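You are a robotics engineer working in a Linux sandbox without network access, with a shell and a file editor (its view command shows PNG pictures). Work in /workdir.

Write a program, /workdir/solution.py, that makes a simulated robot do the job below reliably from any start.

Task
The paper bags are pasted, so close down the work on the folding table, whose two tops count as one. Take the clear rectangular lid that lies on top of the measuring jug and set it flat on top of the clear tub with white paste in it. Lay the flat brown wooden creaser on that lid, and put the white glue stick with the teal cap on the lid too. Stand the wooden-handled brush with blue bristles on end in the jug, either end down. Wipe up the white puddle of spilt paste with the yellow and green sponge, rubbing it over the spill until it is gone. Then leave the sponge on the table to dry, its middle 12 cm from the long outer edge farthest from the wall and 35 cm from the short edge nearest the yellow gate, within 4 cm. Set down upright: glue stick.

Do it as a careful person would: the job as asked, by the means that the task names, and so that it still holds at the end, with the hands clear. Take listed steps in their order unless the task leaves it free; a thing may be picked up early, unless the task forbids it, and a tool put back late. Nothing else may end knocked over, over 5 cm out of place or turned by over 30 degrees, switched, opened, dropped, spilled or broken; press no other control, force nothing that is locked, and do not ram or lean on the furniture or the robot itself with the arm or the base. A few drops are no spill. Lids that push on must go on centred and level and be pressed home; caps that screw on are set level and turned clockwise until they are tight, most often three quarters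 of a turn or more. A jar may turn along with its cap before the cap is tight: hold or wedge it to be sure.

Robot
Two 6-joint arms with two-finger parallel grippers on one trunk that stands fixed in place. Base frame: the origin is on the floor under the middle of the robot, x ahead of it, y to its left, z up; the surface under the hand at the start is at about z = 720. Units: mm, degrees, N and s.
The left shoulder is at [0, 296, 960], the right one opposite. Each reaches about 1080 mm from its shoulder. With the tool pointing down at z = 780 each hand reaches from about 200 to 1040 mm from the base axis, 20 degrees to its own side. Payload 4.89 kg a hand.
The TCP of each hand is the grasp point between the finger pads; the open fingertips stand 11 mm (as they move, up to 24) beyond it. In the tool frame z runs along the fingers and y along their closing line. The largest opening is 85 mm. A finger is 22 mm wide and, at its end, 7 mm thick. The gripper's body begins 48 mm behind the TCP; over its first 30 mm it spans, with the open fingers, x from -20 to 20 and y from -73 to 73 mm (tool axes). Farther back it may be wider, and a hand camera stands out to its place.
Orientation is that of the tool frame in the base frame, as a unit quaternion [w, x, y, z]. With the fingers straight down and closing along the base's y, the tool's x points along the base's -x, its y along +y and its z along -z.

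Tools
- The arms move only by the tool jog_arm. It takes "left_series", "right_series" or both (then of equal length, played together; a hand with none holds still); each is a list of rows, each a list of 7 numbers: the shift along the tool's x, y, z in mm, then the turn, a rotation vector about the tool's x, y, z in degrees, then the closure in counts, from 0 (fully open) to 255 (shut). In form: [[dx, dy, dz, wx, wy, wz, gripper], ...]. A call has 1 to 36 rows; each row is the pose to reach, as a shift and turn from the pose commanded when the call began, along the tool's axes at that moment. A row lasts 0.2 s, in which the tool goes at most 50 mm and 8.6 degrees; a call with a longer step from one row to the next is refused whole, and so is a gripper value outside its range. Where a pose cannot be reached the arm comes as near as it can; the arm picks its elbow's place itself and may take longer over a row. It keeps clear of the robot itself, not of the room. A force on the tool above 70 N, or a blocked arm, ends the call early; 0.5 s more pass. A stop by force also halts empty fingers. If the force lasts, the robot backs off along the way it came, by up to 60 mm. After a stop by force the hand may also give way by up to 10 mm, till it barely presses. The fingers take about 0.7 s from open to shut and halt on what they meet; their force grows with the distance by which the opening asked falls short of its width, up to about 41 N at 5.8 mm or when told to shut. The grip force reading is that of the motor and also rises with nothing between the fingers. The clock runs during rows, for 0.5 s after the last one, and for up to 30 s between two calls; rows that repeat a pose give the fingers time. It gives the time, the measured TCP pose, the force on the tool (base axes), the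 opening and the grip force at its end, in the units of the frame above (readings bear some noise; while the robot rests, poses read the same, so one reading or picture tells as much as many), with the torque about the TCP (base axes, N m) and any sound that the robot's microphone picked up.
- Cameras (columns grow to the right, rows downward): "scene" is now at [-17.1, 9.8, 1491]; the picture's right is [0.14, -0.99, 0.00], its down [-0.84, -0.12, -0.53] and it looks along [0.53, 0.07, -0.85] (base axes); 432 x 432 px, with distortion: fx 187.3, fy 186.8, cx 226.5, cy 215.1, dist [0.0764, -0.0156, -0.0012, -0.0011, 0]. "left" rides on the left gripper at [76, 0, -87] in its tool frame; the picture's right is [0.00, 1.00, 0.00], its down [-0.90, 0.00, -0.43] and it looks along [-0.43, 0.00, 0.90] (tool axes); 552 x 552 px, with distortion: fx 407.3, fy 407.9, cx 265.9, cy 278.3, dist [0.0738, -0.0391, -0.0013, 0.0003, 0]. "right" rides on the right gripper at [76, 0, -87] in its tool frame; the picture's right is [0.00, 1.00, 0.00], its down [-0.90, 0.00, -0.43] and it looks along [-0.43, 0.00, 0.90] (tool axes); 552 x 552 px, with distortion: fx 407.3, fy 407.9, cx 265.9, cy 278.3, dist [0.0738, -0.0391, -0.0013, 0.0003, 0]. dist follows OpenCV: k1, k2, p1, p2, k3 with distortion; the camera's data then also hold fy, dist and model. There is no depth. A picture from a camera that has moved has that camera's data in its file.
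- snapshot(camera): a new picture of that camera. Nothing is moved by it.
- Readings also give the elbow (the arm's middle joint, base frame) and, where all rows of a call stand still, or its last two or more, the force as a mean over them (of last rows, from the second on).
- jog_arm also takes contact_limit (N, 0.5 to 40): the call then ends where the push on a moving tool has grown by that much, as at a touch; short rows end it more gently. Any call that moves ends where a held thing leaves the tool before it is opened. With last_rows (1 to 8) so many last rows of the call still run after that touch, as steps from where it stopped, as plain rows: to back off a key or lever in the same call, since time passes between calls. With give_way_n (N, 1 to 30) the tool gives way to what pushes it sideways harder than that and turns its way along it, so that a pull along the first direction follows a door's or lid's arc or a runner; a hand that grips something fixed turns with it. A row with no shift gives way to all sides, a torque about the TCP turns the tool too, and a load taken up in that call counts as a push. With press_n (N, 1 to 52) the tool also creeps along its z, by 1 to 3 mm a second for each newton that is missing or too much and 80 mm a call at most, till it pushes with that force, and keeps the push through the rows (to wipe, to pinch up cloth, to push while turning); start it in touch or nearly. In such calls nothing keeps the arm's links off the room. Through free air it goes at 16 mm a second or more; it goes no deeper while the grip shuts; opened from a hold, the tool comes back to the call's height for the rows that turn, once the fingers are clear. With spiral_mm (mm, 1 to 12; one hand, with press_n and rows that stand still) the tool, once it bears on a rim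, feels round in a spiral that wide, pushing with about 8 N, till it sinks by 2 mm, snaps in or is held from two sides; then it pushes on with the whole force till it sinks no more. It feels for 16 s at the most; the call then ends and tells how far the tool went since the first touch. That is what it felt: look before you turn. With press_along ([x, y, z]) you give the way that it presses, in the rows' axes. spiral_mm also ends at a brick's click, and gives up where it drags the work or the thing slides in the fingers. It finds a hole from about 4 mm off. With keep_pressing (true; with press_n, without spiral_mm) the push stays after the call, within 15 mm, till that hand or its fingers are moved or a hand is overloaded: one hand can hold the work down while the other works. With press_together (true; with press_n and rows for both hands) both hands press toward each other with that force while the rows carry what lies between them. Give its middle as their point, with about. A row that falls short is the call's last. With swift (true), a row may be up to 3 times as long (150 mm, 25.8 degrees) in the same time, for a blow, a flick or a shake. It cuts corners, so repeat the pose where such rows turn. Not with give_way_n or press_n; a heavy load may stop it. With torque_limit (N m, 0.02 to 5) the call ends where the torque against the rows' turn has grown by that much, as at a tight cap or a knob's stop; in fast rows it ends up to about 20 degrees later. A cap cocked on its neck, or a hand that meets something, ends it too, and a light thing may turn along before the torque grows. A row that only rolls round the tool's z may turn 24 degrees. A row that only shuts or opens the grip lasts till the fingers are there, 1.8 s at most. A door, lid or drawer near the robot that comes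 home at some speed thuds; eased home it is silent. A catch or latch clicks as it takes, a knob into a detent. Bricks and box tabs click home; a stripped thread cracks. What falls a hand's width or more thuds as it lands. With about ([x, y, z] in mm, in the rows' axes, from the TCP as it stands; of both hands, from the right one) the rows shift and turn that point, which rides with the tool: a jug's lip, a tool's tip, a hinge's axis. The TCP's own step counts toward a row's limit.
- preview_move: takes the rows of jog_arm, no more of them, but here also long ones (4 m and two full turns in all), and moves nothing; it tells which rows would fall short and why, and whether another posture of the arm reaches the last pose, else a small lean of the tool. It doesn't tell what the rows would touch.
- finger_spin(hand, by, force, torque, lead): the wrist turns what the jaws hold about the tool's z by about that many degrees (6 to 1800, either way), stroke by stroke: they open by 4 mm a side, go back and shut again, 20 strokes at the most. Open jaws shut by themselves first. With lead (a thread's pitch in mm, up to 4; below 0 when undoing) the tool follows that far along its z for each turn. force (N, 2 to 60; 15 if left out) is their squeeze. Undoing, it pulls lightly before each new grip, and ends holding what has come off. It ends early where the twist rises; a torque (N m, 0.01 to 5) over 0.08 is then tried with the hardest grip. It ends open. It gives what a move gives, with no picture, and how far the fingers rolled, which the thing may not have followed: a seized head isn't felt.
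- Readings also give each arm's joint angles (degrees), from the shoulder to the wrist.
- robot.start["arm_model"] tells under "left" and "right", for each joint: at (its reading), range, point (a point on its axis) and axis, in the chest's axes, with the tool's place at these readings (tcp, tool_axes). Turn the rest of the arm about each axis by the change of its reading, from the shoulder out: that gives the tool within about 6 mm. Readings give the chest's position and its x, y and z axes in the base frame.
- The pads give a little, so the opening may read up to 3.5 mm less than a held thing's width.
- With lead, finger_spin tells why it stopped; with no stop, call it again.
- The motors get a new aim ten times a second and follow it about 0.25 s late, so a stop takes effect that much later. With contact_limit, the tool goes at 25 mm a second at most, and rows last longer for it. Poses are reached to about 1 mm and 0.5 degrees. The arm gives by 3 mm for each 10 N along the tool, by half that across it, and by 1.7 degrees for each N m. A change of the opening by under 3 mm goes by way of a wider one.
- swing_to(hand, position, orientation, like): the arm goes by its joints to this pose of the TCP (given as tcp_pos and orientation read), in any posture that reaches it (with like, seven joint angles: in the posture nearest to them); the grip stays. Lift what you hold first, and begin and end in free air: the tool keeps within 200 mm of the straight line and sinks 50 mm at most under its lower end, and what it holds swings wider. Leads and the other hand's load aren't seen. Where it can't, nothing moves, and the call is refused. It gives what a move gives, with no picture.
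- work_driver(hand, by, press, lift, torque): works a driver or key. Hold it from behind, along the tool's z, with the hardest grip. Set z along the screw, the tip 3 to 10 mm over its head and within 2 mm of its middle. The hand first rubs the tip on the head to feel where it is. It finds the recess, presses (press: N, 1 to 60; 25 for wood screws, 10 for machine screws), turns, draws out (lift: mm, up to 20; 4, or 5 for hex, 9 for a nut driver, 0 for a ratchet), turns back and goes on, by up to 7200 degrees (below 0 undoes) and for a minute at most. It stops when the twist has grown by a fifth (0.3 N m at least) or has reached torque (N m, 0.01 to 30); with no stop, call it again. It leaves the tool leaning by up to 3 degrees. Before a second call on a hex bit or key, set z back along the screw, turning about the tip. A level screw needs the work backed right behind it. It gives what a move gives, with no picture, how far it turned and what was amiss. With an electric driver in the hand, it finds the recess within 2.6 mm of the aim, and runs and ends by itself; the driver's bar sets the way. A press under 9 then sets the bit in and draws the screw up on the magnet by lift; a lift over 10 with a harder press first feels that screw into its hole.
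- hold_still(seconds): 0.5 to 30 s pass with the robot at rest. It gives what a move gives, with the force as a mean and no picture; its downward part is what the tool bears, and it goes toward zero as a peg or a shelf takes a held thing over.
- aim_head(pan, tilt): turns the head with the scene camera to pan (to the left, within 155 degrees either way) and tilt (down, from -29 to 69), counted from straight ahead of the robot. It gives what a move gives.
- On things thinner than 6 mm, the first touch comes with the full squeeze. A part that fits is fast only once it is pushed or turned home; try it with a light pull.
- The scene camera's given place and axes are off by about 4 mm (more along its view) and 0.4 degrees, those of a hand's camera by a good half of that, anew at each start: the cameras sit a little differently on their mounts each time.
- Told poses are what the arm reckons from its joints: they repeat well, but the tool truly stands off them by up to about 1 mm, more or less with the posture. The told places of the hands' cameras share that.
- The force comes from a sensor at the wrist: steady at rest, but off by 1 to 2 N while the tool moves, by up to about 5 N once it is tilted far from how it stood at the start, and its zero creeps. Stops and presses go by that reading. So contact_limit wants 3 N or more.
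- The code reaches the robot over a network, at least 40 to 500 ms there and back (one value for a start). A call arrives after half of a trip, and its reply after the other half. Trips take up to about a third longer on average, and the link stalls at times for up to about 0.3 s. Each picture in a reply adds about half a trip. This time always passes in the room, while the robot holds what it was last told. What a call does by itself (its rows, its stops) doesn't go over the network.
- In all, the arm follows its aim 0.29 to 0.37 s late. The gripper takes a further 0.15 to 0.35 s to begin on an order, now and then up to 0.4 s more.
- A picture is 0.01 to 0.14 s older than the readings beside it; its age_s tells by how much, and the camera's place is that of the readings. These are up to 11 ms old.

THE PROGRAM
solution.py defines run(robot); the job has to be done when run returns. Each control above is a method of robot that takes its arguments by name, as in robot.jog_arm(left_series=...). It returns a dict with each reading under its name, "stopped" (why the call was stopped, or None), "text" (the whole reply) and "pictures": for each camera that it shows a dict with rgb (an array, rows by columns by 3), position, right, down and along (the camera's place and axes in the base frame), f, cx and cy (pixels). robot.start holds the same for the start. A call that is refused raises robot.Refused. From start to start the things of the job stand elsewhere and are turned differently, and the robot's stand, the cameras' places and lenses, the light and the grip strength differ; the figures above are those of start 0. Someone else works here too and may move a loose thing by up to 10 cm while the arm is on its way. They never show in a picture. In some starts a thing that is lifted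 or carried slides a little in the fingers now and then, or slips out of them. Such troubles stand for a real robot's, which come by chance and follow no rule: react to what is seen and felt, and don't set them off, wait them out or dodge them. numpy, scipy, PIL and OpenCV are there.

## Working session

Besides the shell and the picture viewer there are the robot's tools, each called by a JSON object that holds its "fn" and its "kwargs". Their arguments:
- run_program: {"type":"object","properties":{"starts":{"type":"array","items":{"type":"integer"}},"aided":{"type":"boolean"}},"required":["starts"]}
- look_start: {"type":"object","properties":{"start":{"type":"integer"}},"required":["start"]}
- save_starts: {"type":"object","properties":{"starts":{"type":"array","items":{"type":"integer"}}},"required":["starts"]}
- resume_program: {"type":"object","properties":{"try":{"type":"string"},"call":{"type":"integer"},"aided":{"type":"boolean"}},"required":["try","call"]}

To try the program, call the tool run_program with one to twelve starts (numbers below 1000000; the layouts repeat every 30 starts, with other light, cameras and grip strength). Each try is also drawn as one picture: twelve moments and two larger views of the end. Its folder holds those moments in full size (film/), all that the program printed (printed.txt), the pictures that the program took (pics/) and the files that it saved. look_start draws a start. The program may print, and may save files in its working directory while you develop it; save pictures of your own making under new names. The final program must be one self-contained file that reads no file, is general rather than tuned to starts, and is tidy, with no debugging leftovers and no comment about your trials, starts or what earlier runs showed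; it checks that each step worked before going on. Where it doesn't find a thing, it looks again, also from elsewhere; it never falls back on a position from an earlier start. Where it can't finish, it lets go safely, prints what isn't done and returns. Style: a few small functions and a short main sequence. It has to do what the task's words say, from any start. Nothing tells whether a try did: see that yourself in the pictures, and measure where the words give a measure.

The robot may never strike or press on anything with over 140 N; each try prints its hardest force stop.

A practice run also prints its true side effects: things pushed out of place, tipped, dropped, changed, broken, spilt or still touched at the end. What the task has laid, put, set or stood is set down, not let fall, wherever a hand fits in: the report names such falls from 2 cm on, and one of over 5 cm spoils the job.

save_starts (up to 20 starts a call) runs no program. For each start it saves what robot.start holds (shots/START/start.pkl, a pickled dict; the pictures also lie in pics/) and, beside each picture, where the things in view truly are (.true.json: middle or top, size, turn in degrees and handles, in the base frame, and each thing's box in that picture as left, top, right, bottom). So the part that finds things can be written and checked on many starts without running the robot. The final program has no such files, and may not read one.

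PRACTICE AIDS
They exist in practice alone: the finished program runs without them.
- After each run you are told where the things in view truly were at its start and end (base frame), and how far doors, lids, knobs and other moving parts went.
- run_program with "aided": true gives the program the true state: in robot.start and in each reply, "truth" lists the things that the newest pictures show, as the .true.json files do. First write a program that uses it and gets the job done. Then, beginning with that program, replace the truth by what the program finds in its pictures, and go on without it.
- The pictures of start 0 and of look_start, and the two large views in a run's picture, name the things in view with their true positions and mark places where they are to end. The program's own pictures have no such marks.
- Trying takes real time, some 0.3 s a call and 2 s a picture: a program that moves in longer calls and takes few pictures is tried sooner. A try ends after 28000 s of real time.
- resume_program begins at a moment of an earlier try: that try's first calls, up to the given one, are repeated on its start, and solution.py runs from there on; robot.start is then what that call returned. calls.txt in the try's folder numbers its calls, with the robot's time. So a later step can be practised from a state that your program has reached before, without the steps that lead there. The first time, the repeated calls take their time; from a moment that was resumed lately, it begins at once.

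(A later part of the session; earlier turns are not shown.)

```bash
cd /workdir; cp dev/sol.py dev/sol_v9.py; wc -l dev/sol.py; sed -n 1,420p dev/sol.py
```

```text
1150 dev/sol.py
"""Closes down the paper-bag work: lid on the tub, creaser and glue stick on the lid, brush in the jug,
spill wiped up, sponge laid out to dry.

Lengths are in mm and angles in degrees. A point in plan is a complex number x + iy. A pose is
[x, y, z, yaw, pitch]. A hand's own frame has z toward the wrist and y along the closing line, so at
yaw 0 and pitch 0 it points down, and pitch swings its fingers forward.
"""
from collections import defaultdict, namedtuple
from copy import copy
from dataclasses import dataclass, replace
from functools import partial
from itertools import cycle, product, takewhile

import cv2
import numpy as np
from scipy import fft, ndimage, optimize
from scipy.spatial.transform import Rotation

TABLE = 720.0
TUB_RIM = TABLE + 53
LID_FLOOR = TUB_RIM + 3.5
JUG_FLOOR = TABLE + 4
JUG_RIM = TABLE + 145
PAPER_TOP = TABLE + 130
FREE_AIR = TABLE + 255
TABLE_SIZE = 854 + 1200j
SEAM = 250
DRYING_SPOT = 120 + 350j
CAMERA = np.array([-76.0, 0.0, 87.0])
STATIONS = (470 - 320j, 620 - 320j, 660 - 50j, 470 - 50j, 480 + 250j, 700 + 280j)
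DROP = 25
TRIES = 8


class Mishap(Exception):
    """Something went wrong that another try may mend."""


class Stuck(Exception):
    """Something went wrong that another try will not mend."""


# Geometry

def unit(angle):
    return np.exp(1j * np.radians(angle))


def wrap(angle, period=360):
    return (angle + period / 2) % period - period / 2


def flat(points):
    return points[..., 0] + 1j * points[..., 1]


def solid(xy, z):
    xy, z = np.broadcast_arrays(xy, z)
    return np.stack([xy.real, xy.imag, z], -1)


def pose_at(xy, z, yaw=0.0, pitch=0.0):
    return np.array([xy.real, xy.imag, z, yaw, pitch], float)


def raised(pose, height):
    return pose + [0, 0, height, 0, 0]


def axes(pose):
    a, b = unit(pose[3:])
    return np.array([[a.real * b.real, -a.imag, -a.real * b.imag],
                     [a.imag * b.real, a.real, -a.imag * b.imag],
                     [b.imag, 0, b.real]])


def placed(pose, points):
    """Takes points from the frame of a pose into the base frame."""
    return pose[:3] + np.asarray(points) @ axes(pose).T


def anchored(point, target):
    """The pose, turned like the target, whose own point lies at the target."""
    return np.r_[placed(target, -np.asarray(point)), target[3:]]


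def within(pose, xy):
    """Takes points in plan into the frame of a level pose."""
    return (xy - flat(pose)) / unit(pose[3])


def alike(a, b):
    """Whether two hand poses bring the fingers to the same place."""
    return np.linalg.norm(np.r_[(a - b)[:3], wrap((a - b)[3:], 180)]) < 9


def stepped(start, poses, step):
    """The poses along straight lines from a start through given ones, in steps that fit a row."""
    path = [start]
    for pose in poses:
        change = pose - path[-1]
        count = np.ceil(max(np.linalg.norm(change[:3]) / step, np.hypot(*change[3:]) / 7.5, 1))
        path += list(np.linspace(path[-1], pose, int(count) + 1)[1:])
    return path[1:]


def resampled(ring, step):
    ring = np.r_[ring, ring[0]]
    run = np.r_[0, np.cumsum(abs(np.diff(ring)))]
    return np.interp(np.arange(0, run[-1], step), run, ring)


def rounded(length, width, radius, step=2.0):
    turn = unit(np.arange(90.5, 450))
    corners = (length / 2 - radius) * np.sign(turn.real) + 1j * (width / 2 - radius) * np.sign(turn.imag)
    return resampled(corners + radius * turn, step)


def cornered(length, width, radius):
    """A rounded rectangle whose points lie four times as close in the corners as on the sides."""
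    ring = rounded(length, width, radius, 1)
    in_corner = (abs(ring.real) > length / 2 - radius) & (abs(ring.imag) > width / 2 - radius)
    return ring[in_corner | (np.arange(len(ring)) % 4 == 0)]


def circle(radius, step=2.0):
    return rounded(2 * radius, 2 * radius, radius, step)


def spiral(radius):
    """Points, 7 mm apart, that wind out from the origin in four turns and back in two."""
    turns = np.linspace(0, 6, 300)
    return resampled(radius * np.interp(turns, [0, 4, 6], [0, 1, 0]) * unit(360 * turns), 7)


def spread(patch):
    return abs(patch - patch.mean()).max()


def prism(outline, *heights):
    return np.vstack([solid(outline, z) for z in heights])


def tip(opening):
    """How far the fingertips stand beyond the TCP."""
    return np.sqrt(57.15 ** 2 - (opening / 2 - 6.4) ** 2) - 33.1


def hand_boxes(opening):
    """Opposite corners of each finger's pad and knuckle, then of the palm, the wrist and the camera."""
    y, z = opening / 2, -tip(opening)
    finger = np.array([[[-12, y, z], [12, y + 9, z + 38]], [[-20, y, z + 38], [20, y + 30, 60]]])
    body = [[[-20, -70, 48], [20, 70, 78]], [[-45, -50, 78], [45, 50, 250]], [[-100, -25, 65], [-40, 25, 115]]]
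    return np.concatenate([finger, finger * [1, -1, 1], body])


def clearance(cloud, pose, boxes):
    """How far a cloud of points keeps from boxes that ride with a pose; below 0 it reaches into them."""
    local = ((cloud - pose[:3]) @ axes(pose))[:, None]
    return (abs(local - boxes.mean(1)) - np.ptp(boxes, axis=1) / 2).max(2).min(initial=np.inf)


# The things

Goal = namedtuple("Goal", "host spots level yaws", defaults=[range(0, 360, 30)])
Grip = namedtuple("Grip", "pose cost")
Ring = namedtuple("Ring", "line height shine step", defaults=(0, None))
Sighting = namedtuple("Sighting", "score form pose")


@dataclass(eq=False)
class Form:
    """One way in which a thing can rest, in its own frame, whose origin is on what carries it."""
    outline: np.ndarray
    height: float
    levels: tuple = (TABLE,)     # heights at which it may rest
    yaws: range = range(0, 360, 2)
    rings: tuple = ()            # a colourless thing is known by these ...
    quality: float = 0.45        # ... if they stand out this well
    hues: tuple = ()             # a coloured thing is known by these ranges of hue ...
    marks: np.ndarray = None     # ... on a body with these corners ...
    tolerance: float = 3.5       # ... that fits this closely ...
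    pale: tuple = None           # ... and perhaps has a white spot here
    grips: tuple = ()
    width: float = 0.0           # between the pads while it is held
    opening: float = 85.0
    soft: bool = False
    thin: bool = False           # is taken with the fingertips down on what it lies on
    goal: Goal = None
    foot: tuple = None           # the end to stand it on, if it is to be turned up
    reverse: "Form" = None       # the same turned end for end, if either end may be down
    aside: "Form" = None         # the same taken from above, to be laid where a leaning hand gets at it


def grips(width, spots, depth, yaws, pitches, cost=0):
    """Hand poses whose pads, shut to a width, close on a spot with their lowest corner at a depth."""
    found = []
    for spot, yaw, pitch in product(spots, yaws, pitches):
        lean = unit(pitch).imag
        tips = pose_at(spot + 12 * lean * unit(yaw), depth + 11 * abs(lean), yaw, pitch)
        found.append(Grip(anchored([0, 0, -tip(width)], tips), cost + abs(pitch - pitches[0]) * 4))
    return found


def with_aside(form, spots, depth):
    from_above = grips(form.width, spots, depth, (0, 180), (0, 20), cost=1900)
    along_front = Goal("table", 130 + 1j * np.arange(200, 900, 100), TABLE, (90, 270))
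    return replace(form, aside=replace(form, grips=from_above, goal=along_front, foot=None))


def table_form():
    """The right-hand end of the front top, with its rail; the origin is 125 + 150i from the outer corner."""
    rails = [rounded(SEAM - 2 * inset, 1200 - 2 * inset, 42 - inset, 3) + 450j for inset in (0, 11)]
    return Form(None, 0, yaws=range(-12, 13), rings=[Ring(rail[rail.imag < 150], 0) for rail in rails], quality=0.4)


def lid_form():
    by_rim = (grips(2.4, [65j, -65j], 3.8, (0, 180), (0,))
              + grips(2.4, [45 + 65j, 45 - 65j, -45 + 65j, -45 - 65j], 3.8, (0, 180), (0,), cost=200)
              + grips(2.4, [90, -90], 3.8, (90, 270), (0,), cost=300))
    return Form(rounded(183, 133, 22, 10), 7, (JUG_RIM, TUB_RIM, TABLE), range(0, 180, 3),
                rings=[Ring(cornered(181.5, 132, 21), 6.5, 0.5)], quality=0.43,
                grips=by_rim, width=2.4, opening=26, thin=True, goal=Goal("tub", [0], TUB_RIM, (0, 180)))


def creaser_form(side):
    outline = np.array([-24 + 33j, 4 + 34j, 26 + 33j, 37 + 25j, 42 + 13j,
                        38 - 1j, 28 - 15j, 13 - 24j, -10 - 33j, -26 - 35j])
    outline = outline.real + 1j * side * outline.imag
    across = grips(67, [-15 - 1j * side], 0.5, (0, 180), (0, 10, -10, 20, -20))
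    return Form(outline, 9, (TABLE, LID_FLOOR), hues=[(303, 335)], marks=prism(outline * 0.96, 0, 6),
                grips=across, width=67, thin=True, goal=Goal("lid", [27, -27], LID_FLOOR))


def glue_forms():
    ring, spots = circle(11.5, 6), [54, -54, 36, -36, 54 + 25j, 54 - 25j, -54 + 25j, -54 - 25j]
    lying_cap = np.vstack([np.c_[np.full(len(ring), x), ring.real, ring.imag + 12.5] for x in (9, 47)])
    common = dict(levels=(TABLE, LID_FLOOR), hues=[(158, 190)], width=25, goal=Goal("lid", spots, LID_FLOOR))
    standing = Form(circle(12.5, 8), 97, yaws=range(1), marks=prism(ring, 58, 95),
                    grips=grips(25, [0], 59, range(0, 360, 15), (0, 15, 30)), opening=55, **common)
    lying = Form(rounded(97, 25, 1, 8), 25, marks=lying_cap, pale=(-15, 0, 20), foot=(-48.5, 0, 12.5),
                 grips=grips(25, [26], 2, (0,), (-45, -35)), opening=46, **common)
    return [standing, with_aside(lying, [0, 28, -28], 3)]


def brush_form():
    outline = np.array([103 + 7j, -50 + 17j, -103 + 17j, -103 - 17j, -50 - 17j, 103 - 7j])
    by_handle = grips(17, [82], 1, (0,), (-30, -15, -45)) + grips(17, [66], 1, (0,), (-30, -15, -45), cost=80)
    by_ferrule = grips(35, [54], 1, (0,), (-45, -30), cost=250)
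    common = dict(height=11, hues=[(95, 140), (292, 325)], thin=True, foot=(-103, 0, 5.5),
                  goal=Goal("jug", [0], JUG_FLOOR, range(0, 360, 15)))
    form = Form(outline, levels=(TABLE, JUG_RIM), marks=prism(outline, 2, 9), tolerance=7, grips=by_handle, width=17,
                opening=44, reverse=Form(-outline, grips=by_ferrule, width=35, opening=56, **common), **common)
    return with_aside(form, [20, 60], 1)


def sponge_form(width, height):
    outline, squeezed = rounded(96, width, 10, 8), 0.73 * width
    return Form(outline, height, yaws=range(0, 180, 2), hues=[(192, 288)], marks=prism(outline, 4, height),
                grips=grips(squeezed, [0], height - 22, (0, 180), (0,)), width=squeezed, soft=True,
                goal=Goal("table", [DRYING_SPOT], TABLE))


FORMS = {
    "table": [table_form()],
    "tub": [Form(rounded(172, 127, 29, 10), 53, yaws=range(0, 180, 3), rings=[Ring(rounded(172, 127, 29), 53, 0.5)])],
    "lid": [lid_form()],
    "jug": [Form(circle(63, 10), 145, yaws=range(1), quality=0.27,
                 rings=[Ring(circle(60.5), 145, step=(350, -350, 0)), Ring(circle(48.5), 2, step=(-20, -20, -20))])],
    "creaser": [creaser_form(1), creaser_form(-1)],
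    "glue stick": glue_forms(),
    "brush": [brush_form()],
    "sponge": [sponge_form(66, 35), sponge_form(36, 65)],
    "spill": [Form(circle(45, 10), 1)],
}


def cloud(sighting):
    """Points that fill the room a thing takes up, down to the table."""
    ring = resampled(sighting.form.outline, 12)
    top = placed(sighting.pose, solid(np.r_[ring, ring[::2] / 2, 0], sighting.form.height))
    points = np.vstack([top - [0, 0, depth] for depth in range(0, 225, 25)])
    return points[points[:, 2] > TABLE]


def slopes(tub):
    """Yields the planes in which a lid may lie that leans on the tub, as poses on the rim whose x runs uphill."""
    for yaw, pitch in product(range(0, 360, 20), (18, 23)):
        reach = (tub.form.outline * unit(tub.pose[3] - yaw)).real.min()
        yield pose_at(flat(tub.pose) + reach * unit(yaw), TUB_RIM, yaw, pitch)


# Seeing

class View:
    """A picture from a hand's camera, tied to the room."""

    def __init__(self, picture, screens, shift):
        self.eye = picture["position"] + shift
        self.axes = np.array([picture[key] for key in ("right", "down", "along")], float)
        self.lens = np.array([[picture["f"], 0, picture["cx"]], [0, picture["fy"], picture["cy"]], [0, 0, 1]])
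        self.distortion = np.asarray(picture["dist"], float)
        self.tone = np.log(cv2.GaussianBlur(picture["rgb"].astype(np.float32), (0, 0), 0.6) + 8)
        red, green, blue = np.moveaxis(self.tone, 2, 0)
        tint, lit = red - green + 1j * (blue - green), green >= np.median(green)
        tint -= np.median(tint.real[lit]) + 1j * np.median(tint.imag[lit])
        self.hue = np.where((abs(tint) > 0.19) & (green > 3.3), np.angle(tint, deg=True) % 360, 0)
        hidden = np.pad(np.zeros(np.subtract(green.shape, 2), np.uint8), 1, constant_values=1)
        for corners in screens:
            cv2.fillConvexPoly(hidden, cv2.convexHull(self.pixels(corners).astype(np.int32)), 1)
        self.tone[hidden > 0] = np.nan
        self.cut = ndimage.binary_dilation(hidden, iterations=4)

    def in_frame(self, pose):
        """The same view, tied to the frame of a pose."""
        view = copy(self)
        view.eye, view.axes = (self.eye - pose[:3]) @ axes(pose), self.axes @ axes(pose)
        return view

    def pixels(self, points):
        local = (points - self.eye) @ self.axes.T
        x, y = np.moveaxis(np.clip(local[..., :2] / np.maximum(local[..., 2:], 1e-3), -1.2, 1.2), -1, 0)
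        k1, k2, p1, p2, k3 = self.distortion
        r = np.minimum(x * x + y * y, 1.3)
        gain = 1 + r * (k1 + r * (k2 + r * k3))
        bent = [x * gain + 2 * p1 * x * y + p2 * (r + 2 * x * x), y * gain + p1 * (r + 2 * y * y) + 2 * p2 * x * y]
        return (np.stack(bent, -1) * np.diag(self.lens)[:2] + self.lens[:2, 2]).astype(np.float32)

    def cast(self, pixels, z):
        """Where the rays through pixels meet a level."""
        straight = cv2.undistortPoints(np.asarray(pixels, float).reshape(-1, 1, 2), self.lens, self.distortion)[:, 0]
        rays = np.c_[straight, np.ones(len(straight))] @ self.axes
        return flat(self.eye) + flat(rays) * (z - self.eye[2]) / np.minimum(rays[:, 2], -0.05)

    def tones(self, xy, z):
        """Log colours of a 2-D array of points on a level; NaN where they are out of sight."""
        return cv2.remap(self.tone, self.pixels(solid(xy, z)), None, cv2.INTER_LINEAR, borderValue=(np.nan,) * 3)

    def blobs(self, hues):
        """The borders of the patches that have these hues, as pixels."""
        mask = np.any([(self.hue > low) & (self.hue < high) for low, high in hues], 0)
        mask = ndimage.binary_opening(ndimage.binary_closing(mask, iterations=2))
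        borders = cv2.findContours(mask.astype(np.uint8), cv2.RETR_EXTERNAL, cv2.CHAIN_APPROX_NONE)[0]
        return [border[:, 0] for border in borders if len(border) > 40]


def grid(centre, half, step=1):
    steps = np.arange(-half, half, step)
    return centre + steps[:, None] + 1j * steps


def line_field(tones, shine):
    """For each point, how clearly a line runs through it (0 to 1), at twice the angle of its normal."""
    tones = cv2.GaussianBlur(tones, (0, 0), 0.8)
    field, power = 0, 1
    for channel in (tones.mean(2) / 0.01, (tones[..., 2] - tones[..., 0]) / 0.006):
        dx, dy = np.nan_to_num(np.gradient(channel))
        field, power = field + (dx + 1j * dy) ** 2, power + dx ** 2 + dy ** 2
    edge = ndimage.gaussian_filter(field, 1) / ndimage.gaussian_filter(power, 1)
    xx, xy, yy = [ndimage.gaussian_filter(tones[..., 2], 1.3, (2 - k, k), truncate=3) for k in range(3)]
    ridge = np.nan_to_num((yy - xx - 2j * xy) * (xx + yy < 0) / 0.01)
    field = (1 - shine) * edge + shine * ridge / np.sqrt(1 + abs(ridge) ** 2)
    return np.where(np.isnan(tones[..., 0]), np.nan, field)


def step_field(tones, mix):
    """For each point, how clearly a mix of the colours takes a faint step there (0 to 1), and which way is up."""
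    dx, dy = np.gradient(cv2.GaussianBlur(tones @ np.float32(mix), (0, 0), 1.8))
    return (dx + 1j * dy) * (2 / (1 + dx ** 2 + dy ** 2))


def ring_layer(view, ring, points, level):
    """The field in which a ring shows, its line, and what the field should be along that line."""
    tones, normals = view.tones(points, level + ring.height), -1j * np.exp(1j * np.angle(np.gradient(ring.line)))
    if ring.step:
        return step_field(tones, ring.step), ring.line, normals
    return line_field(tones, ring.shine), ring.line, normals ** 2


def ring_votes(field, ring, normals, yaws):
    """How well a ring fits a field at every yaw and every second point."""
    spectrum = fft.fft2(ndimage.gaussian_filter(np.nan_to_num(field), 1.2)[::2, ::2].astype(np.complex64))
    votes = []
    for turn in unit(yaws):
        stamp, at = np.zeros_like(spectrum), np.round(ring * turn / 2)
        np.add.at(stamp, (at.real.astype(int), at.imag.astype(int)), normals * turn ** 2)
        votes.append(fft.ifft2(spectrum * fft.fft2(stamp).conj()).real)
    return np.array(votes)


def match_rings(view, form, level, centre, radius, yaws, share):
    """Yields sightings of a colourless thing, scored by the weaker half of its lines."""
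    half = 2 * fft.next_fast_len(int(radius + max(abs(ring.line).max() for ring in form.rings)) // 2 + 4)
    layers = [ring_layer(view, ring, grid(centre, half), level) for ring in form.rings]
    votes, shifts = sum(ring_votes(*layer, yaws) for layer in layers), grid(0, half, 2)
    best = votes.max(0) * (abs(shifts) <= radius)
    peaks = np.argwhere((best == ndimage.maximum_filter(best, 5)) & (best > 0))

    def support(fit):
        turn, size, parts = unit(fit[2]), 1 + 0.025 * np.tanh(fit[3] / 3), []
        for field, ring, normals in layers:
            at = ring * turn * size + flat(fit) + half * (1 + 1j)
            parts.append((ndimage.map_coordinates(field, [at.real, at.imag], order=1) / (normals * turn ** 2)).real)
        return np.concatenate(parts)

    for i, j in peaks[np.argsort(-best[tuple(peaks.T)])[:4]]:
        fit = np.array([shifts[i, j].real, shifts[i, j].imag, yaws[votes[:, i, j].argmax()], 0.0])
        fit = max(fit + np.array(list(product((-1.5, 0, 1.5), repeat=4))), key=lambda q: np.nansum(support(q)))
        options = dict(initial_simplex=np.vstack([fit, fit + np.eye(4)]), xatol=0.1, fatol=0.2)
        fit = optimize.minimize(lambda q: -np.nansum(support(q)), fit, method="Nelder-Mead", options=options).x
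        along = support(fit)
        shown = along[~np.isnan(along)]
        if len(shown) > share * len(along):
            weaker = np.sort(ndimage.uniform_filter1d(shown, 15, mode="wrap"))[:len(shown) // 2]
            yield Sighting(weaker.clip(0).mean() / form.quality, form, pose_at(centre + flat(fit), level, fit[2]))


def match_blobs(view, form, level, yaws, share):
    """Yields sightings of a coloured thing, scored by how well its shadow fits a patch in all directions."""
    ways, turns, eye = unit(np.arange(0, 360, 10)), unit(yaws)[:, None], flat(view.eye)
```

```bash
cd /workdir; sed -n 420,800p dev/sol.py
```

```text
    ways, turns, eye = unit(np.arange(0, 360, 10)), unit(yaws)[:, None], flat(view.eye)
    zoom = (view.eye[2] - level) / (view.eye[2] - level - form.marks[:, 2])
    for blob in view.blobs(form.hues):
        border = view.cast(blob, level)
        extents = (border[:, None] / ways).real
        whole = ~view.cut[blob[:, 1], blob[:, 0]][extents.argmax(0)]
        if whole.mean() < share:
            continue
        centres = np.full(turns.shape, border.mean())
        for _ in range(8):
            shadow = eye + (centres + turns * flat(form.marks) - eye) * zoom
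            excess = extents.max(0) - (shadow[..., None] / ways).real.max(1)
            excess = np.where(whole, excess, np.maximum(excess, 0))
            centres += 2 * (excess * ways).mean(1, keepdims=True) / zoom.mean()
        error = np.sqrt((excess ** 2).sum(1) / whole.sum())
        if form.pale:
            spot = view.tones(centres + turns * form.pale[0], level + form.pale[2])[:, 0, 2]
            error += 2 * np.nan_to_num(np.fmax.reduce(spot) - spot, nan=1)
        best = error.argmin()
        yield Sighting(form.tolerance / error[best], form, pose_at(centres[best, 0], level, yaws[best]))


def sightings(view, form, level, centre, radius, yaws, share):
    """Good matches of a form near a point, of which at least a share is in sight."""
    yaws = np.array(yaws, float)
    found = (match_rings(view, form, level, centre, radius, yaws, share) if form.rings
             else match_blobs(view, form, level, yaws, share))
    return [s for s in found if s.score > 1 and abs(flat(s.pose) - centre) <= radius]


def floor_shows(view, table):
    """Whether it is darker beyond both edges of a supposed outer corner than on the table."""
    lines = np.linspace([-60 - 90j, -90 - 170j, -145 - 90j], [-60 + 250j, 250 - 170j, -145 + 250j], 35).T
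    top, *beyond = view.tones(flat(placed(table, solid(lines, 0))), TABLE)[..., 0]
    return all((tones < np.nanmedian(top) - 0.3).sum() > 8 for tones in beyond)


def white_patches(view, points, usable):
    """Yields the patches on a grid of points of the table that are much lighter than it, and if each is whole."""
    blue = np.where(usable, view.tones(points, TABLE)[..., 2], np.nan)
    if np.isnan(blue).all():
        return
    labels, count = ndimage.label(ndimage.binary_opening(blue > np.nanpercentile(blue, 35) + 0.25))
    cut = set(labels[ndimage.binary_dilation(np.isnan(blue), iterations=2)])
    for label in range(1, count + 1):
        yield points[labels == label], label not in cut


# Moving

class Arm:
    """One arm, moved by poses in the base frame."""

    def __init__(self, robot, side):
        self.robot, self.side, self.readings = robot, side, dict(robot.start)
        self.sign = 1 if side == "left" else -1
        self.base = 60 + 420j * self.sign
        self.rest = pose_at(420 + 460j * self.sign, 1080)
        self.opening = 85.0
        self.load = None
        self.camera_shift = np.zeros(3)

    def read(self, name):
        return self.readings[f"{self.side}_{name}"]

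    def frame(self):
        return Rotation.from_quat(np.roll(self.read("orientation"), -1)).as_matrix()

    def pose(self):
        frame, joints = self.frame(), self.read("joint angles")
        yaw = np.angle(flat(frame[:, 1]) / 1j, deg=True)
        pitch = np.degrees(np.arctan2((flat(frame[:, 2]) / unit(yaw)).real, -frame[2, 2]))
        wound = self.sign * (joints[6] - joints[0])
        return np.array([*self.read("tcp_pos"), wound + wrap(yaw - wound), pitch])

    def azimuth(self, xy):
        """The direction of the upright plane in which the arm bends to bring its wrist to a point."""
        away = xy - self.base
        return np.angle(away, deg=True) + self.sign * np.degrees(np.arcsin(134 / max(abs(away), 134)))

    def wound(self, pose):
        """The same pose, with the yaw at which the wrist is least twisted."""
        azimuth = self.azimuth(flat(placed(pose, [0, 0, 242])))
        return np.r_[pose[:3], azimuth + wrap(pose[3] - azimuth), pose[4]]

    def spare_reach(self, pose):
        """How far the arm is from being fully stretched or fully folded."""
        wrist = placed(pose, [0, 0, 242])
        heading = unit(self.azimuth(flat(wrist)))
        link = np.cross(solid(1j * heading, 0), axes(pose)[:, 2])
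        end = wrist - 100 * link / np.linalg.norm(link)
        stretch = np.hypot(((flat(end) - self.base) / heading).real, end[2] - 960)
        return min(811 - stretch, stretch - 170)

    def slack(self, pose):
        """About how far a pose is inside the reach, the wrist's twist and the room left by trunk and other arm."""
        wrist = flat(placed(pose, [0, 0, 242]))
        apart = min(max(xy.real - 580, self.sign * xy.imag + 200) for xy in (wrist, flat(pose)))
        return min(self.spare_reach(pose), 2 * (168 - abs(pose[3] - self.azimuth(wrist))), abs(wrist) - 215, apart)

    def in_reach(self, pose):
        """The pose, shifted toward the shoulder or away from it if it is out of reach."""
        outward = unit(self.azimuth(flat(pose)))
        shifted = (pose + pose_at(outward * distance, 0) for distance in sorted(range(-250, 150, 2), key=abs))
        return next((p for p in shifted if self.spare_reach(p) > 0), pose)

    def jog(self, rows, **options):
        counts = int(round(255 * (1 - self.opening / 85)))
        series = [[*map(float, row), counts] for row in rows]
        self.readings.update(self.robot.jog_arm(**{f"{self.side}_series": series}, **options))
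        return self.readings["stopped"]

    def move(self, *poses, step=45, **options):
        """Follows straight lines through poses and tells why it stopped early, if it did."""
        path = [self.in_reach(pose) for pose in stepped(self.pose(), poses, step)]
        path = stepped(self.pose(), path + path[-1:], step + 2)
        while path:
            here, frame = self.pose(), self.frame()
            part = path[:1] + list(takewhile(lambda p: np.hypot(*(p[3:] - here[3:])) < 170, path[1:36]))
            turns = Rotation.from_matrix([frame.T @ axes(p) * [-1, 1, -1] for p in part]).as_rotvec(degrees=True)
            stopped = self.jog(np.c_[(np.array(part)[:, :3] - here[:3]) @ frame, turns], **options)
            if self.load and self.is_empty():
                raise Mishap(f"the {self.load.name} slipped out of the fingers")
            if stopped:
                return stopped
            path = path[len(part):]

    def go(self, *poses, step=45):
        """Moves through free air and makes sure of arriving, as far as the arm reaches."""
        if self.move(*poses, step=step) or np.linalg.norm(self.pose() - self.in_reach(poses[-1])) > 10:
            raise Mishap("the arm did not get where it was sent")

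    def travel(self, pose):
        """Goes to a pose by way of the free air above all the things."""
        above = [raised(p, max(0, FREE_AIR - p[2])) for p in (self.pose(), pose)]
        if np.linalg.norm(self.pose() - pose) > 9:
            self.go(*above, pose, step=30 if self.load else 45)

    def feel_down(self, pose, beyond):
        """Sinks to a pose and slowly on beyond it; tells how far above the pose it met something, or None."""
        way = [raised(pose, height) for height in np.arange(7, -beyond - 0.1, -1.4)]
        return self.pose()[2] - pose[2] if self.move(*way, contact_limit=4) else None

    def set_opening(self, opening):
        self.opening = opening
        self.jog(np.zeros((2, 6)))

    def is_empty(self):
        return self.read("width") < 1.2 or self.read("grip_force") < (1.5 if self.opening else 8)

    def take(self, form, pose):
        """Sinks around a thing and shuts the fingers; tells whether they hold it as they should."""
        growth = (tip(form.width) - tip(form.opening)) * unit(pose[4]).real + 0.4
        met = self.feel_down(raised(pose, -growth), 5) if form.thin else self.feel_down(pose, 0)
        if met is not None:
            if met > 8 or not form.thin:
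                return False
            self.move(raised(self.pose(), growth))
        self.set_opening(form.width if form.soft else 0)
        return not self.is_empty() and abs(self.read("width") - form.width) < min(0.6 * form.width, 9)

    def back_off(self, opening):
        self.load = None
        self.set_opening(opening)
        self.go(anchored([0, 0, -50], self.pose()), step=25)

    def view(self):
        picture = self.robot.snapshot(camera=self.side)["pictures"][self.side]
        corners = [list(product(*box.T)) for box in hand_boxes(self.read("width"))[:4]]
        screens = list(placed(self.pose(), np.reshape(corners, (2, -1, 3))))
        if self.load and self.load.form.hues:
            form = self.load.form
            screens.append(placed(held(self.pose(), self.load.grip), prism(form.outline * 1.1, 0, form.height)))
        return View(picture, screens, axes(self.pose()) @ self.camera_shift)

    def viewpoint(self, xy, height, yaw=None):
        """A pose with the camera at a height over a point, or as nearly over it as the arm reaches."""
        options = [(0, yaw)] if yaw is not None else []
        for lean, yaw in options + [(lean, self.azimuth(xy)) for lean in range(0, 50, 6)]:
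            eye = xy - (height - TABLE) * np.tan(np.radians(lean)) * unit(yaw)
            pose = self.wound(anchored(CAMERA, pose_at(eye, height, yaw, lean - 13)))
            if self.slack(pose) > 10:
                break
        return pose

    def park(self):
        self.opening = 85.0
        self.travel(self.rest)


Load = namedtuple("Load", "name form grip source")
Plan = namedtuple("Plan", "cost arm load pose")


def holding(thing, grip):
    """The pose of a hand that has this grip on a thing."""
    return np.r_[placed(thing, grip.pose[:3]), thing[3:] + grip.pose[3:]]


def held(hand, grip):
    """The pose of a thing on which a hand has this grip."""
    return anchored(grip.pose[:3], np.r_[hand[:3], hand[3:] - grip.pose[3:]])


class Bench:
    """What is known of the table and the things on it, and the ways to look at them."""

    def __init__(self, robot):
        self.robot = robot
        self.arms = [Arm(robot, "left"), Arm(robot, "right")]
        self.arm = self.arms[1]
        self.seen = {}
        self.paper = np.empty((0, 3))
        self.stains = []
        self.shifts = cycle((0, 70 - 70j, -60 + 80j))
        self.aim, self.misses = np.zeros(5), []

    def place_of(self, name):
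        if name not in self.seen:
            raise Stuck(f"the {name} was not found")
        return self.seen[name].pose

    def corner(self):
        """The table's outer corner on the robot's side and toward the gate, which is on its right."""
        return anchored([125, 150, 0], self.place_of("table"))

    def on_table(self, xy, margin=0):
        away = within(self.corner(), xy) - TABLE_SIZE / 2
        return (abs(away.real) < TABLE_SIZE.real / 2 - margin) & (abs(away.imag) < TABLE_SIZE.imag / 2 - margin)

    def over(self, name, xy, margin=0):
        """Whether points lie within the outline of a thing, grown by a margin."""
        if name not in self.seen:
            return np.zeros(np.shape(xy), bool)
        away, outline = within(self.place_of(name), xy), self.seen[name].form.outline
        return (abs(away.real) < outline.real.max() + margin) & (abs(away.imag) < outline.imag.max() + margin)

    def plausible(self, name, pose, view):
        if name == "table":
            return floor_shows(view, pose)
        if pose[2] in (TUB_RIM, LID_FLOOR):
            return self.over("tub", flat(pose))
        if (name, pose[2]) == ("brush", JUG_RIM):
            return self.over("jug", flat(pose))
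        inside_tub = self.over("tub", flat(pose), {"lid": -40, "jug": 40}.get(name, -np.inf))
        return self.on_table(flat(pose), -20) and not inside_tub

    def nearest(self, xy):
        return self.arms[int(xy.imag < 0)]

    def use(self, arm):
        """Makes room for one arm by parking the other."""
        self.arms[arm is self.arms[0]].park()
        self.arm = arm

    def look(self, arm, xy, height, yaw=None):
        """A view from over a point, or from a little aside of it where a load would hide it."""
        self.use(arm)
        pose = arm.viewpoint(xy, max(height, FREE_AIR + 105), yaw)
        if arm.load:
            pose = anchored([0, -90 * arm.sign, 0], pose)
        else:
            arm.opening = 85.0
        arm.travel(pose)
        return arm.view()

    def spot(self, name, views, levels=None):
        """Looks for a thing in views and keeps the best sighting; tells whether there was one."""
        found = []
        for view, form in product(views, FORMS[name]):
            for level in levels or form.levels:
                depth = view.eye[2] - level - form.height
                centre = view.cast([view.lens[0, 2], 250], level + form.height)[0]
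                radius = depth * (0.62 if form.rings else 2)
                matches = sightings(view, form, level, centre, radius, form.yaws, 0.6 if self.arm.load else 0.85)
                found += [s for s in matches if self.plausible(name, s.pose, view)]
        return self.keep_best(name, found)

    def keep_best(self, name, found):
        if found:
            self.seen[name] = best = max(found, key=lambda s: s.score)
            if name == "lid" and best.pose[2] == JUG_RIM and not self.over("jug", flat(best.pose)):
                self.seen["jug"] = Sighting(1, FORMS["jug"][0], pose_at(flat(best.pose), TABLE))
        return bool(found)

    def survey(self):
        """Views from high over all the table, from other places each time."""
        shift = next(self.shifts)
        return [self.look(self.nearest(xy), xy + shift, TABLE + 560) for xy in STATIONS]

    def take_stock(self):
        """Looks for the table, the things on it, the piles of paper and the spill."""
        views = self.survey()
        if "table" in self.seen or self.spot("table", views):
            for name in ("tub", "lid", "creaser", "glue stick", "brush", "sponge"):
                if name not in self.seen:
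                    self.spot(name, views, FORMS[name][0].levels[:1])
            self.spot_white(views)

    def spot_white(self, views):
        """Big white patches are paper; the roundest small one away from the tub is the spill."""
        puddles = []
        for view in views:
            points = grid(flat(view.eye), 450, 3)
            for patch, whole in white_patches(view, points, self.on_table(points, 15)):
                area = 9 * len(patch)
                if area > 15000:
                    self.paper = np.vstack([self.paper, prism(patch[::29], PAPER_TOP, PAPER_TOP - 50, PAPER_TOP - 100)])
                elif whole and 2500 < area < 9000 and not self.over("tub", patch.mean(), 20):
                    roundness = area / (2 * spread(patch)) ** 2
                    puddles.append(Sighting(roundness / 0.35, FORMS["spill"][0], pose_at(patch.mean(), TABLE)))
        self.keep_best("spill", [puddle for puddle in puddles if puddle.score > 1])

    def close_up(self, name, arm, yaw):
        """A view from straight over the thing that shows it, or None."""
        for _ in range(3):
            before = self.place_of(name)
            view = self.look(arm, flat(before), before[2] + self.seen[name].form.height + 290, yaw)
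            if not self.spot(name, [view]):
                return None
            if abs(flat(self.place_of(name) - before)) < 40:
                break
        return view

    def find(self, name, arm=None, yaw=None):
        """Measures a thing's place from close by; if it is not there, looks from higher up, then all over."""
        xy = flat(self.place_of(name))
        arm = arm or (self.arm if self.arm.slack(pose_at(xy, FREE_AIR + 100)) > 50 else self.nearest(xy))
        view = self.close_up(name, arm, yaw)
        if not view and self.spot(name, [self.look(arm, xy, TABLE + 540)]):
            view = self.close_up(name, arm, yaw)
        if not view and not arm.load and self.spot(name, self.survey()):
            view = self.close_up(name, self.nearest(flat(self.place_of(name))), yaw)
        if not view:
            raise Mishap(f"the {name} was not found")
        return view

    def true_camera(self, arm, name):
        """Finds how far a camera sits off its told place by looking at a thing from opposite sides."""
        places, turns = [], []
        for yaw in arm.azimuth(flat(self.place_of(name))) + np.array([-90, 90]):
            self.find(name, arm, yaw)
            places.append(flat(self.place_of(name)))
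            turns.append(unit(self.arm.pose()[3]))
        if self.arm is arm and abs(turns[0] - turns[1]) > 1.5 and abs(places[0] - places[1]) < 16:
            arm.camera_shift -= solid((places[0] - places[1]) / (turns[0] - turns[1]), 0)

    def still_there(self, name, view):
        _, form, pose = self.seen[name]
        return bool(sightings(view, form, pose[2], flat(pose), 9, [pose[3]], 0.25))

    def leaning_lid(self):
        """The lid's middle, turned uphill, if the lid fits a slope up to the tub better than any level; else None."""
        tub, form, middle = self.seen["tub"], FORMS["lid"][0], None
        view = self.look(self.nearest(flat(tub.pose)), flat(tub.pose), TABLE + 540)
        best = self.seen["lid"].score if self.spot("lid", [view]) else 0
        for slope in slopes(tub):
            for score, _, pose in sightings(view.in_frame(slope), form, 0, -50, 100, form.yaws, 0.85):
                if score > best:
                    best, middle = score, pose_at(flat(placed(slope, pose[:3])), TABLE, slope[3])
        return middle

    def find_stains(self):
        """Finds the patches of paste that are around the spill's place, on its side of the seam."""
        spill = flat(self.place_of("spill"))
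        view, points = self.look(self.nearest(spill), spill, TABLE), grid(spill, 130)
        beyond = within(self.corner(), points).real - SEAM
        usable = self.on_table(points, 20) & (beyond * np.sign(beyond.mean()) > 18) & ~self.over("tub", points, 25)
        self.stains = [patch for patch, _ in white_patches(view, points, usable) if len(patch) > DROP]


class Handler(Bench):
    """Plans how to take and set down the things, and does it."""

    def obstacles(self, *names):
        """The other things as clouds of points; the last is the paper, the jug's rim and where its handle may be."""
        clouds = [cloud(sighting) for other, sighting in self.seen.items() if other not in (*names, "table")]
        jug = [flat(sighting.pose) for other, sighting in self.seen.items() if other == "jug"]
        handle = [prism(xy + circle(100, 15), JUG_RIM - 15, JUG_RIM - 50, JUG_RIM - 85) for xy in jug]
        return clouds + [np.vstack([self.paper, *handle, *[prism(xy + circle(61, 8), JUG_RIM) for xy in jug]])]
```

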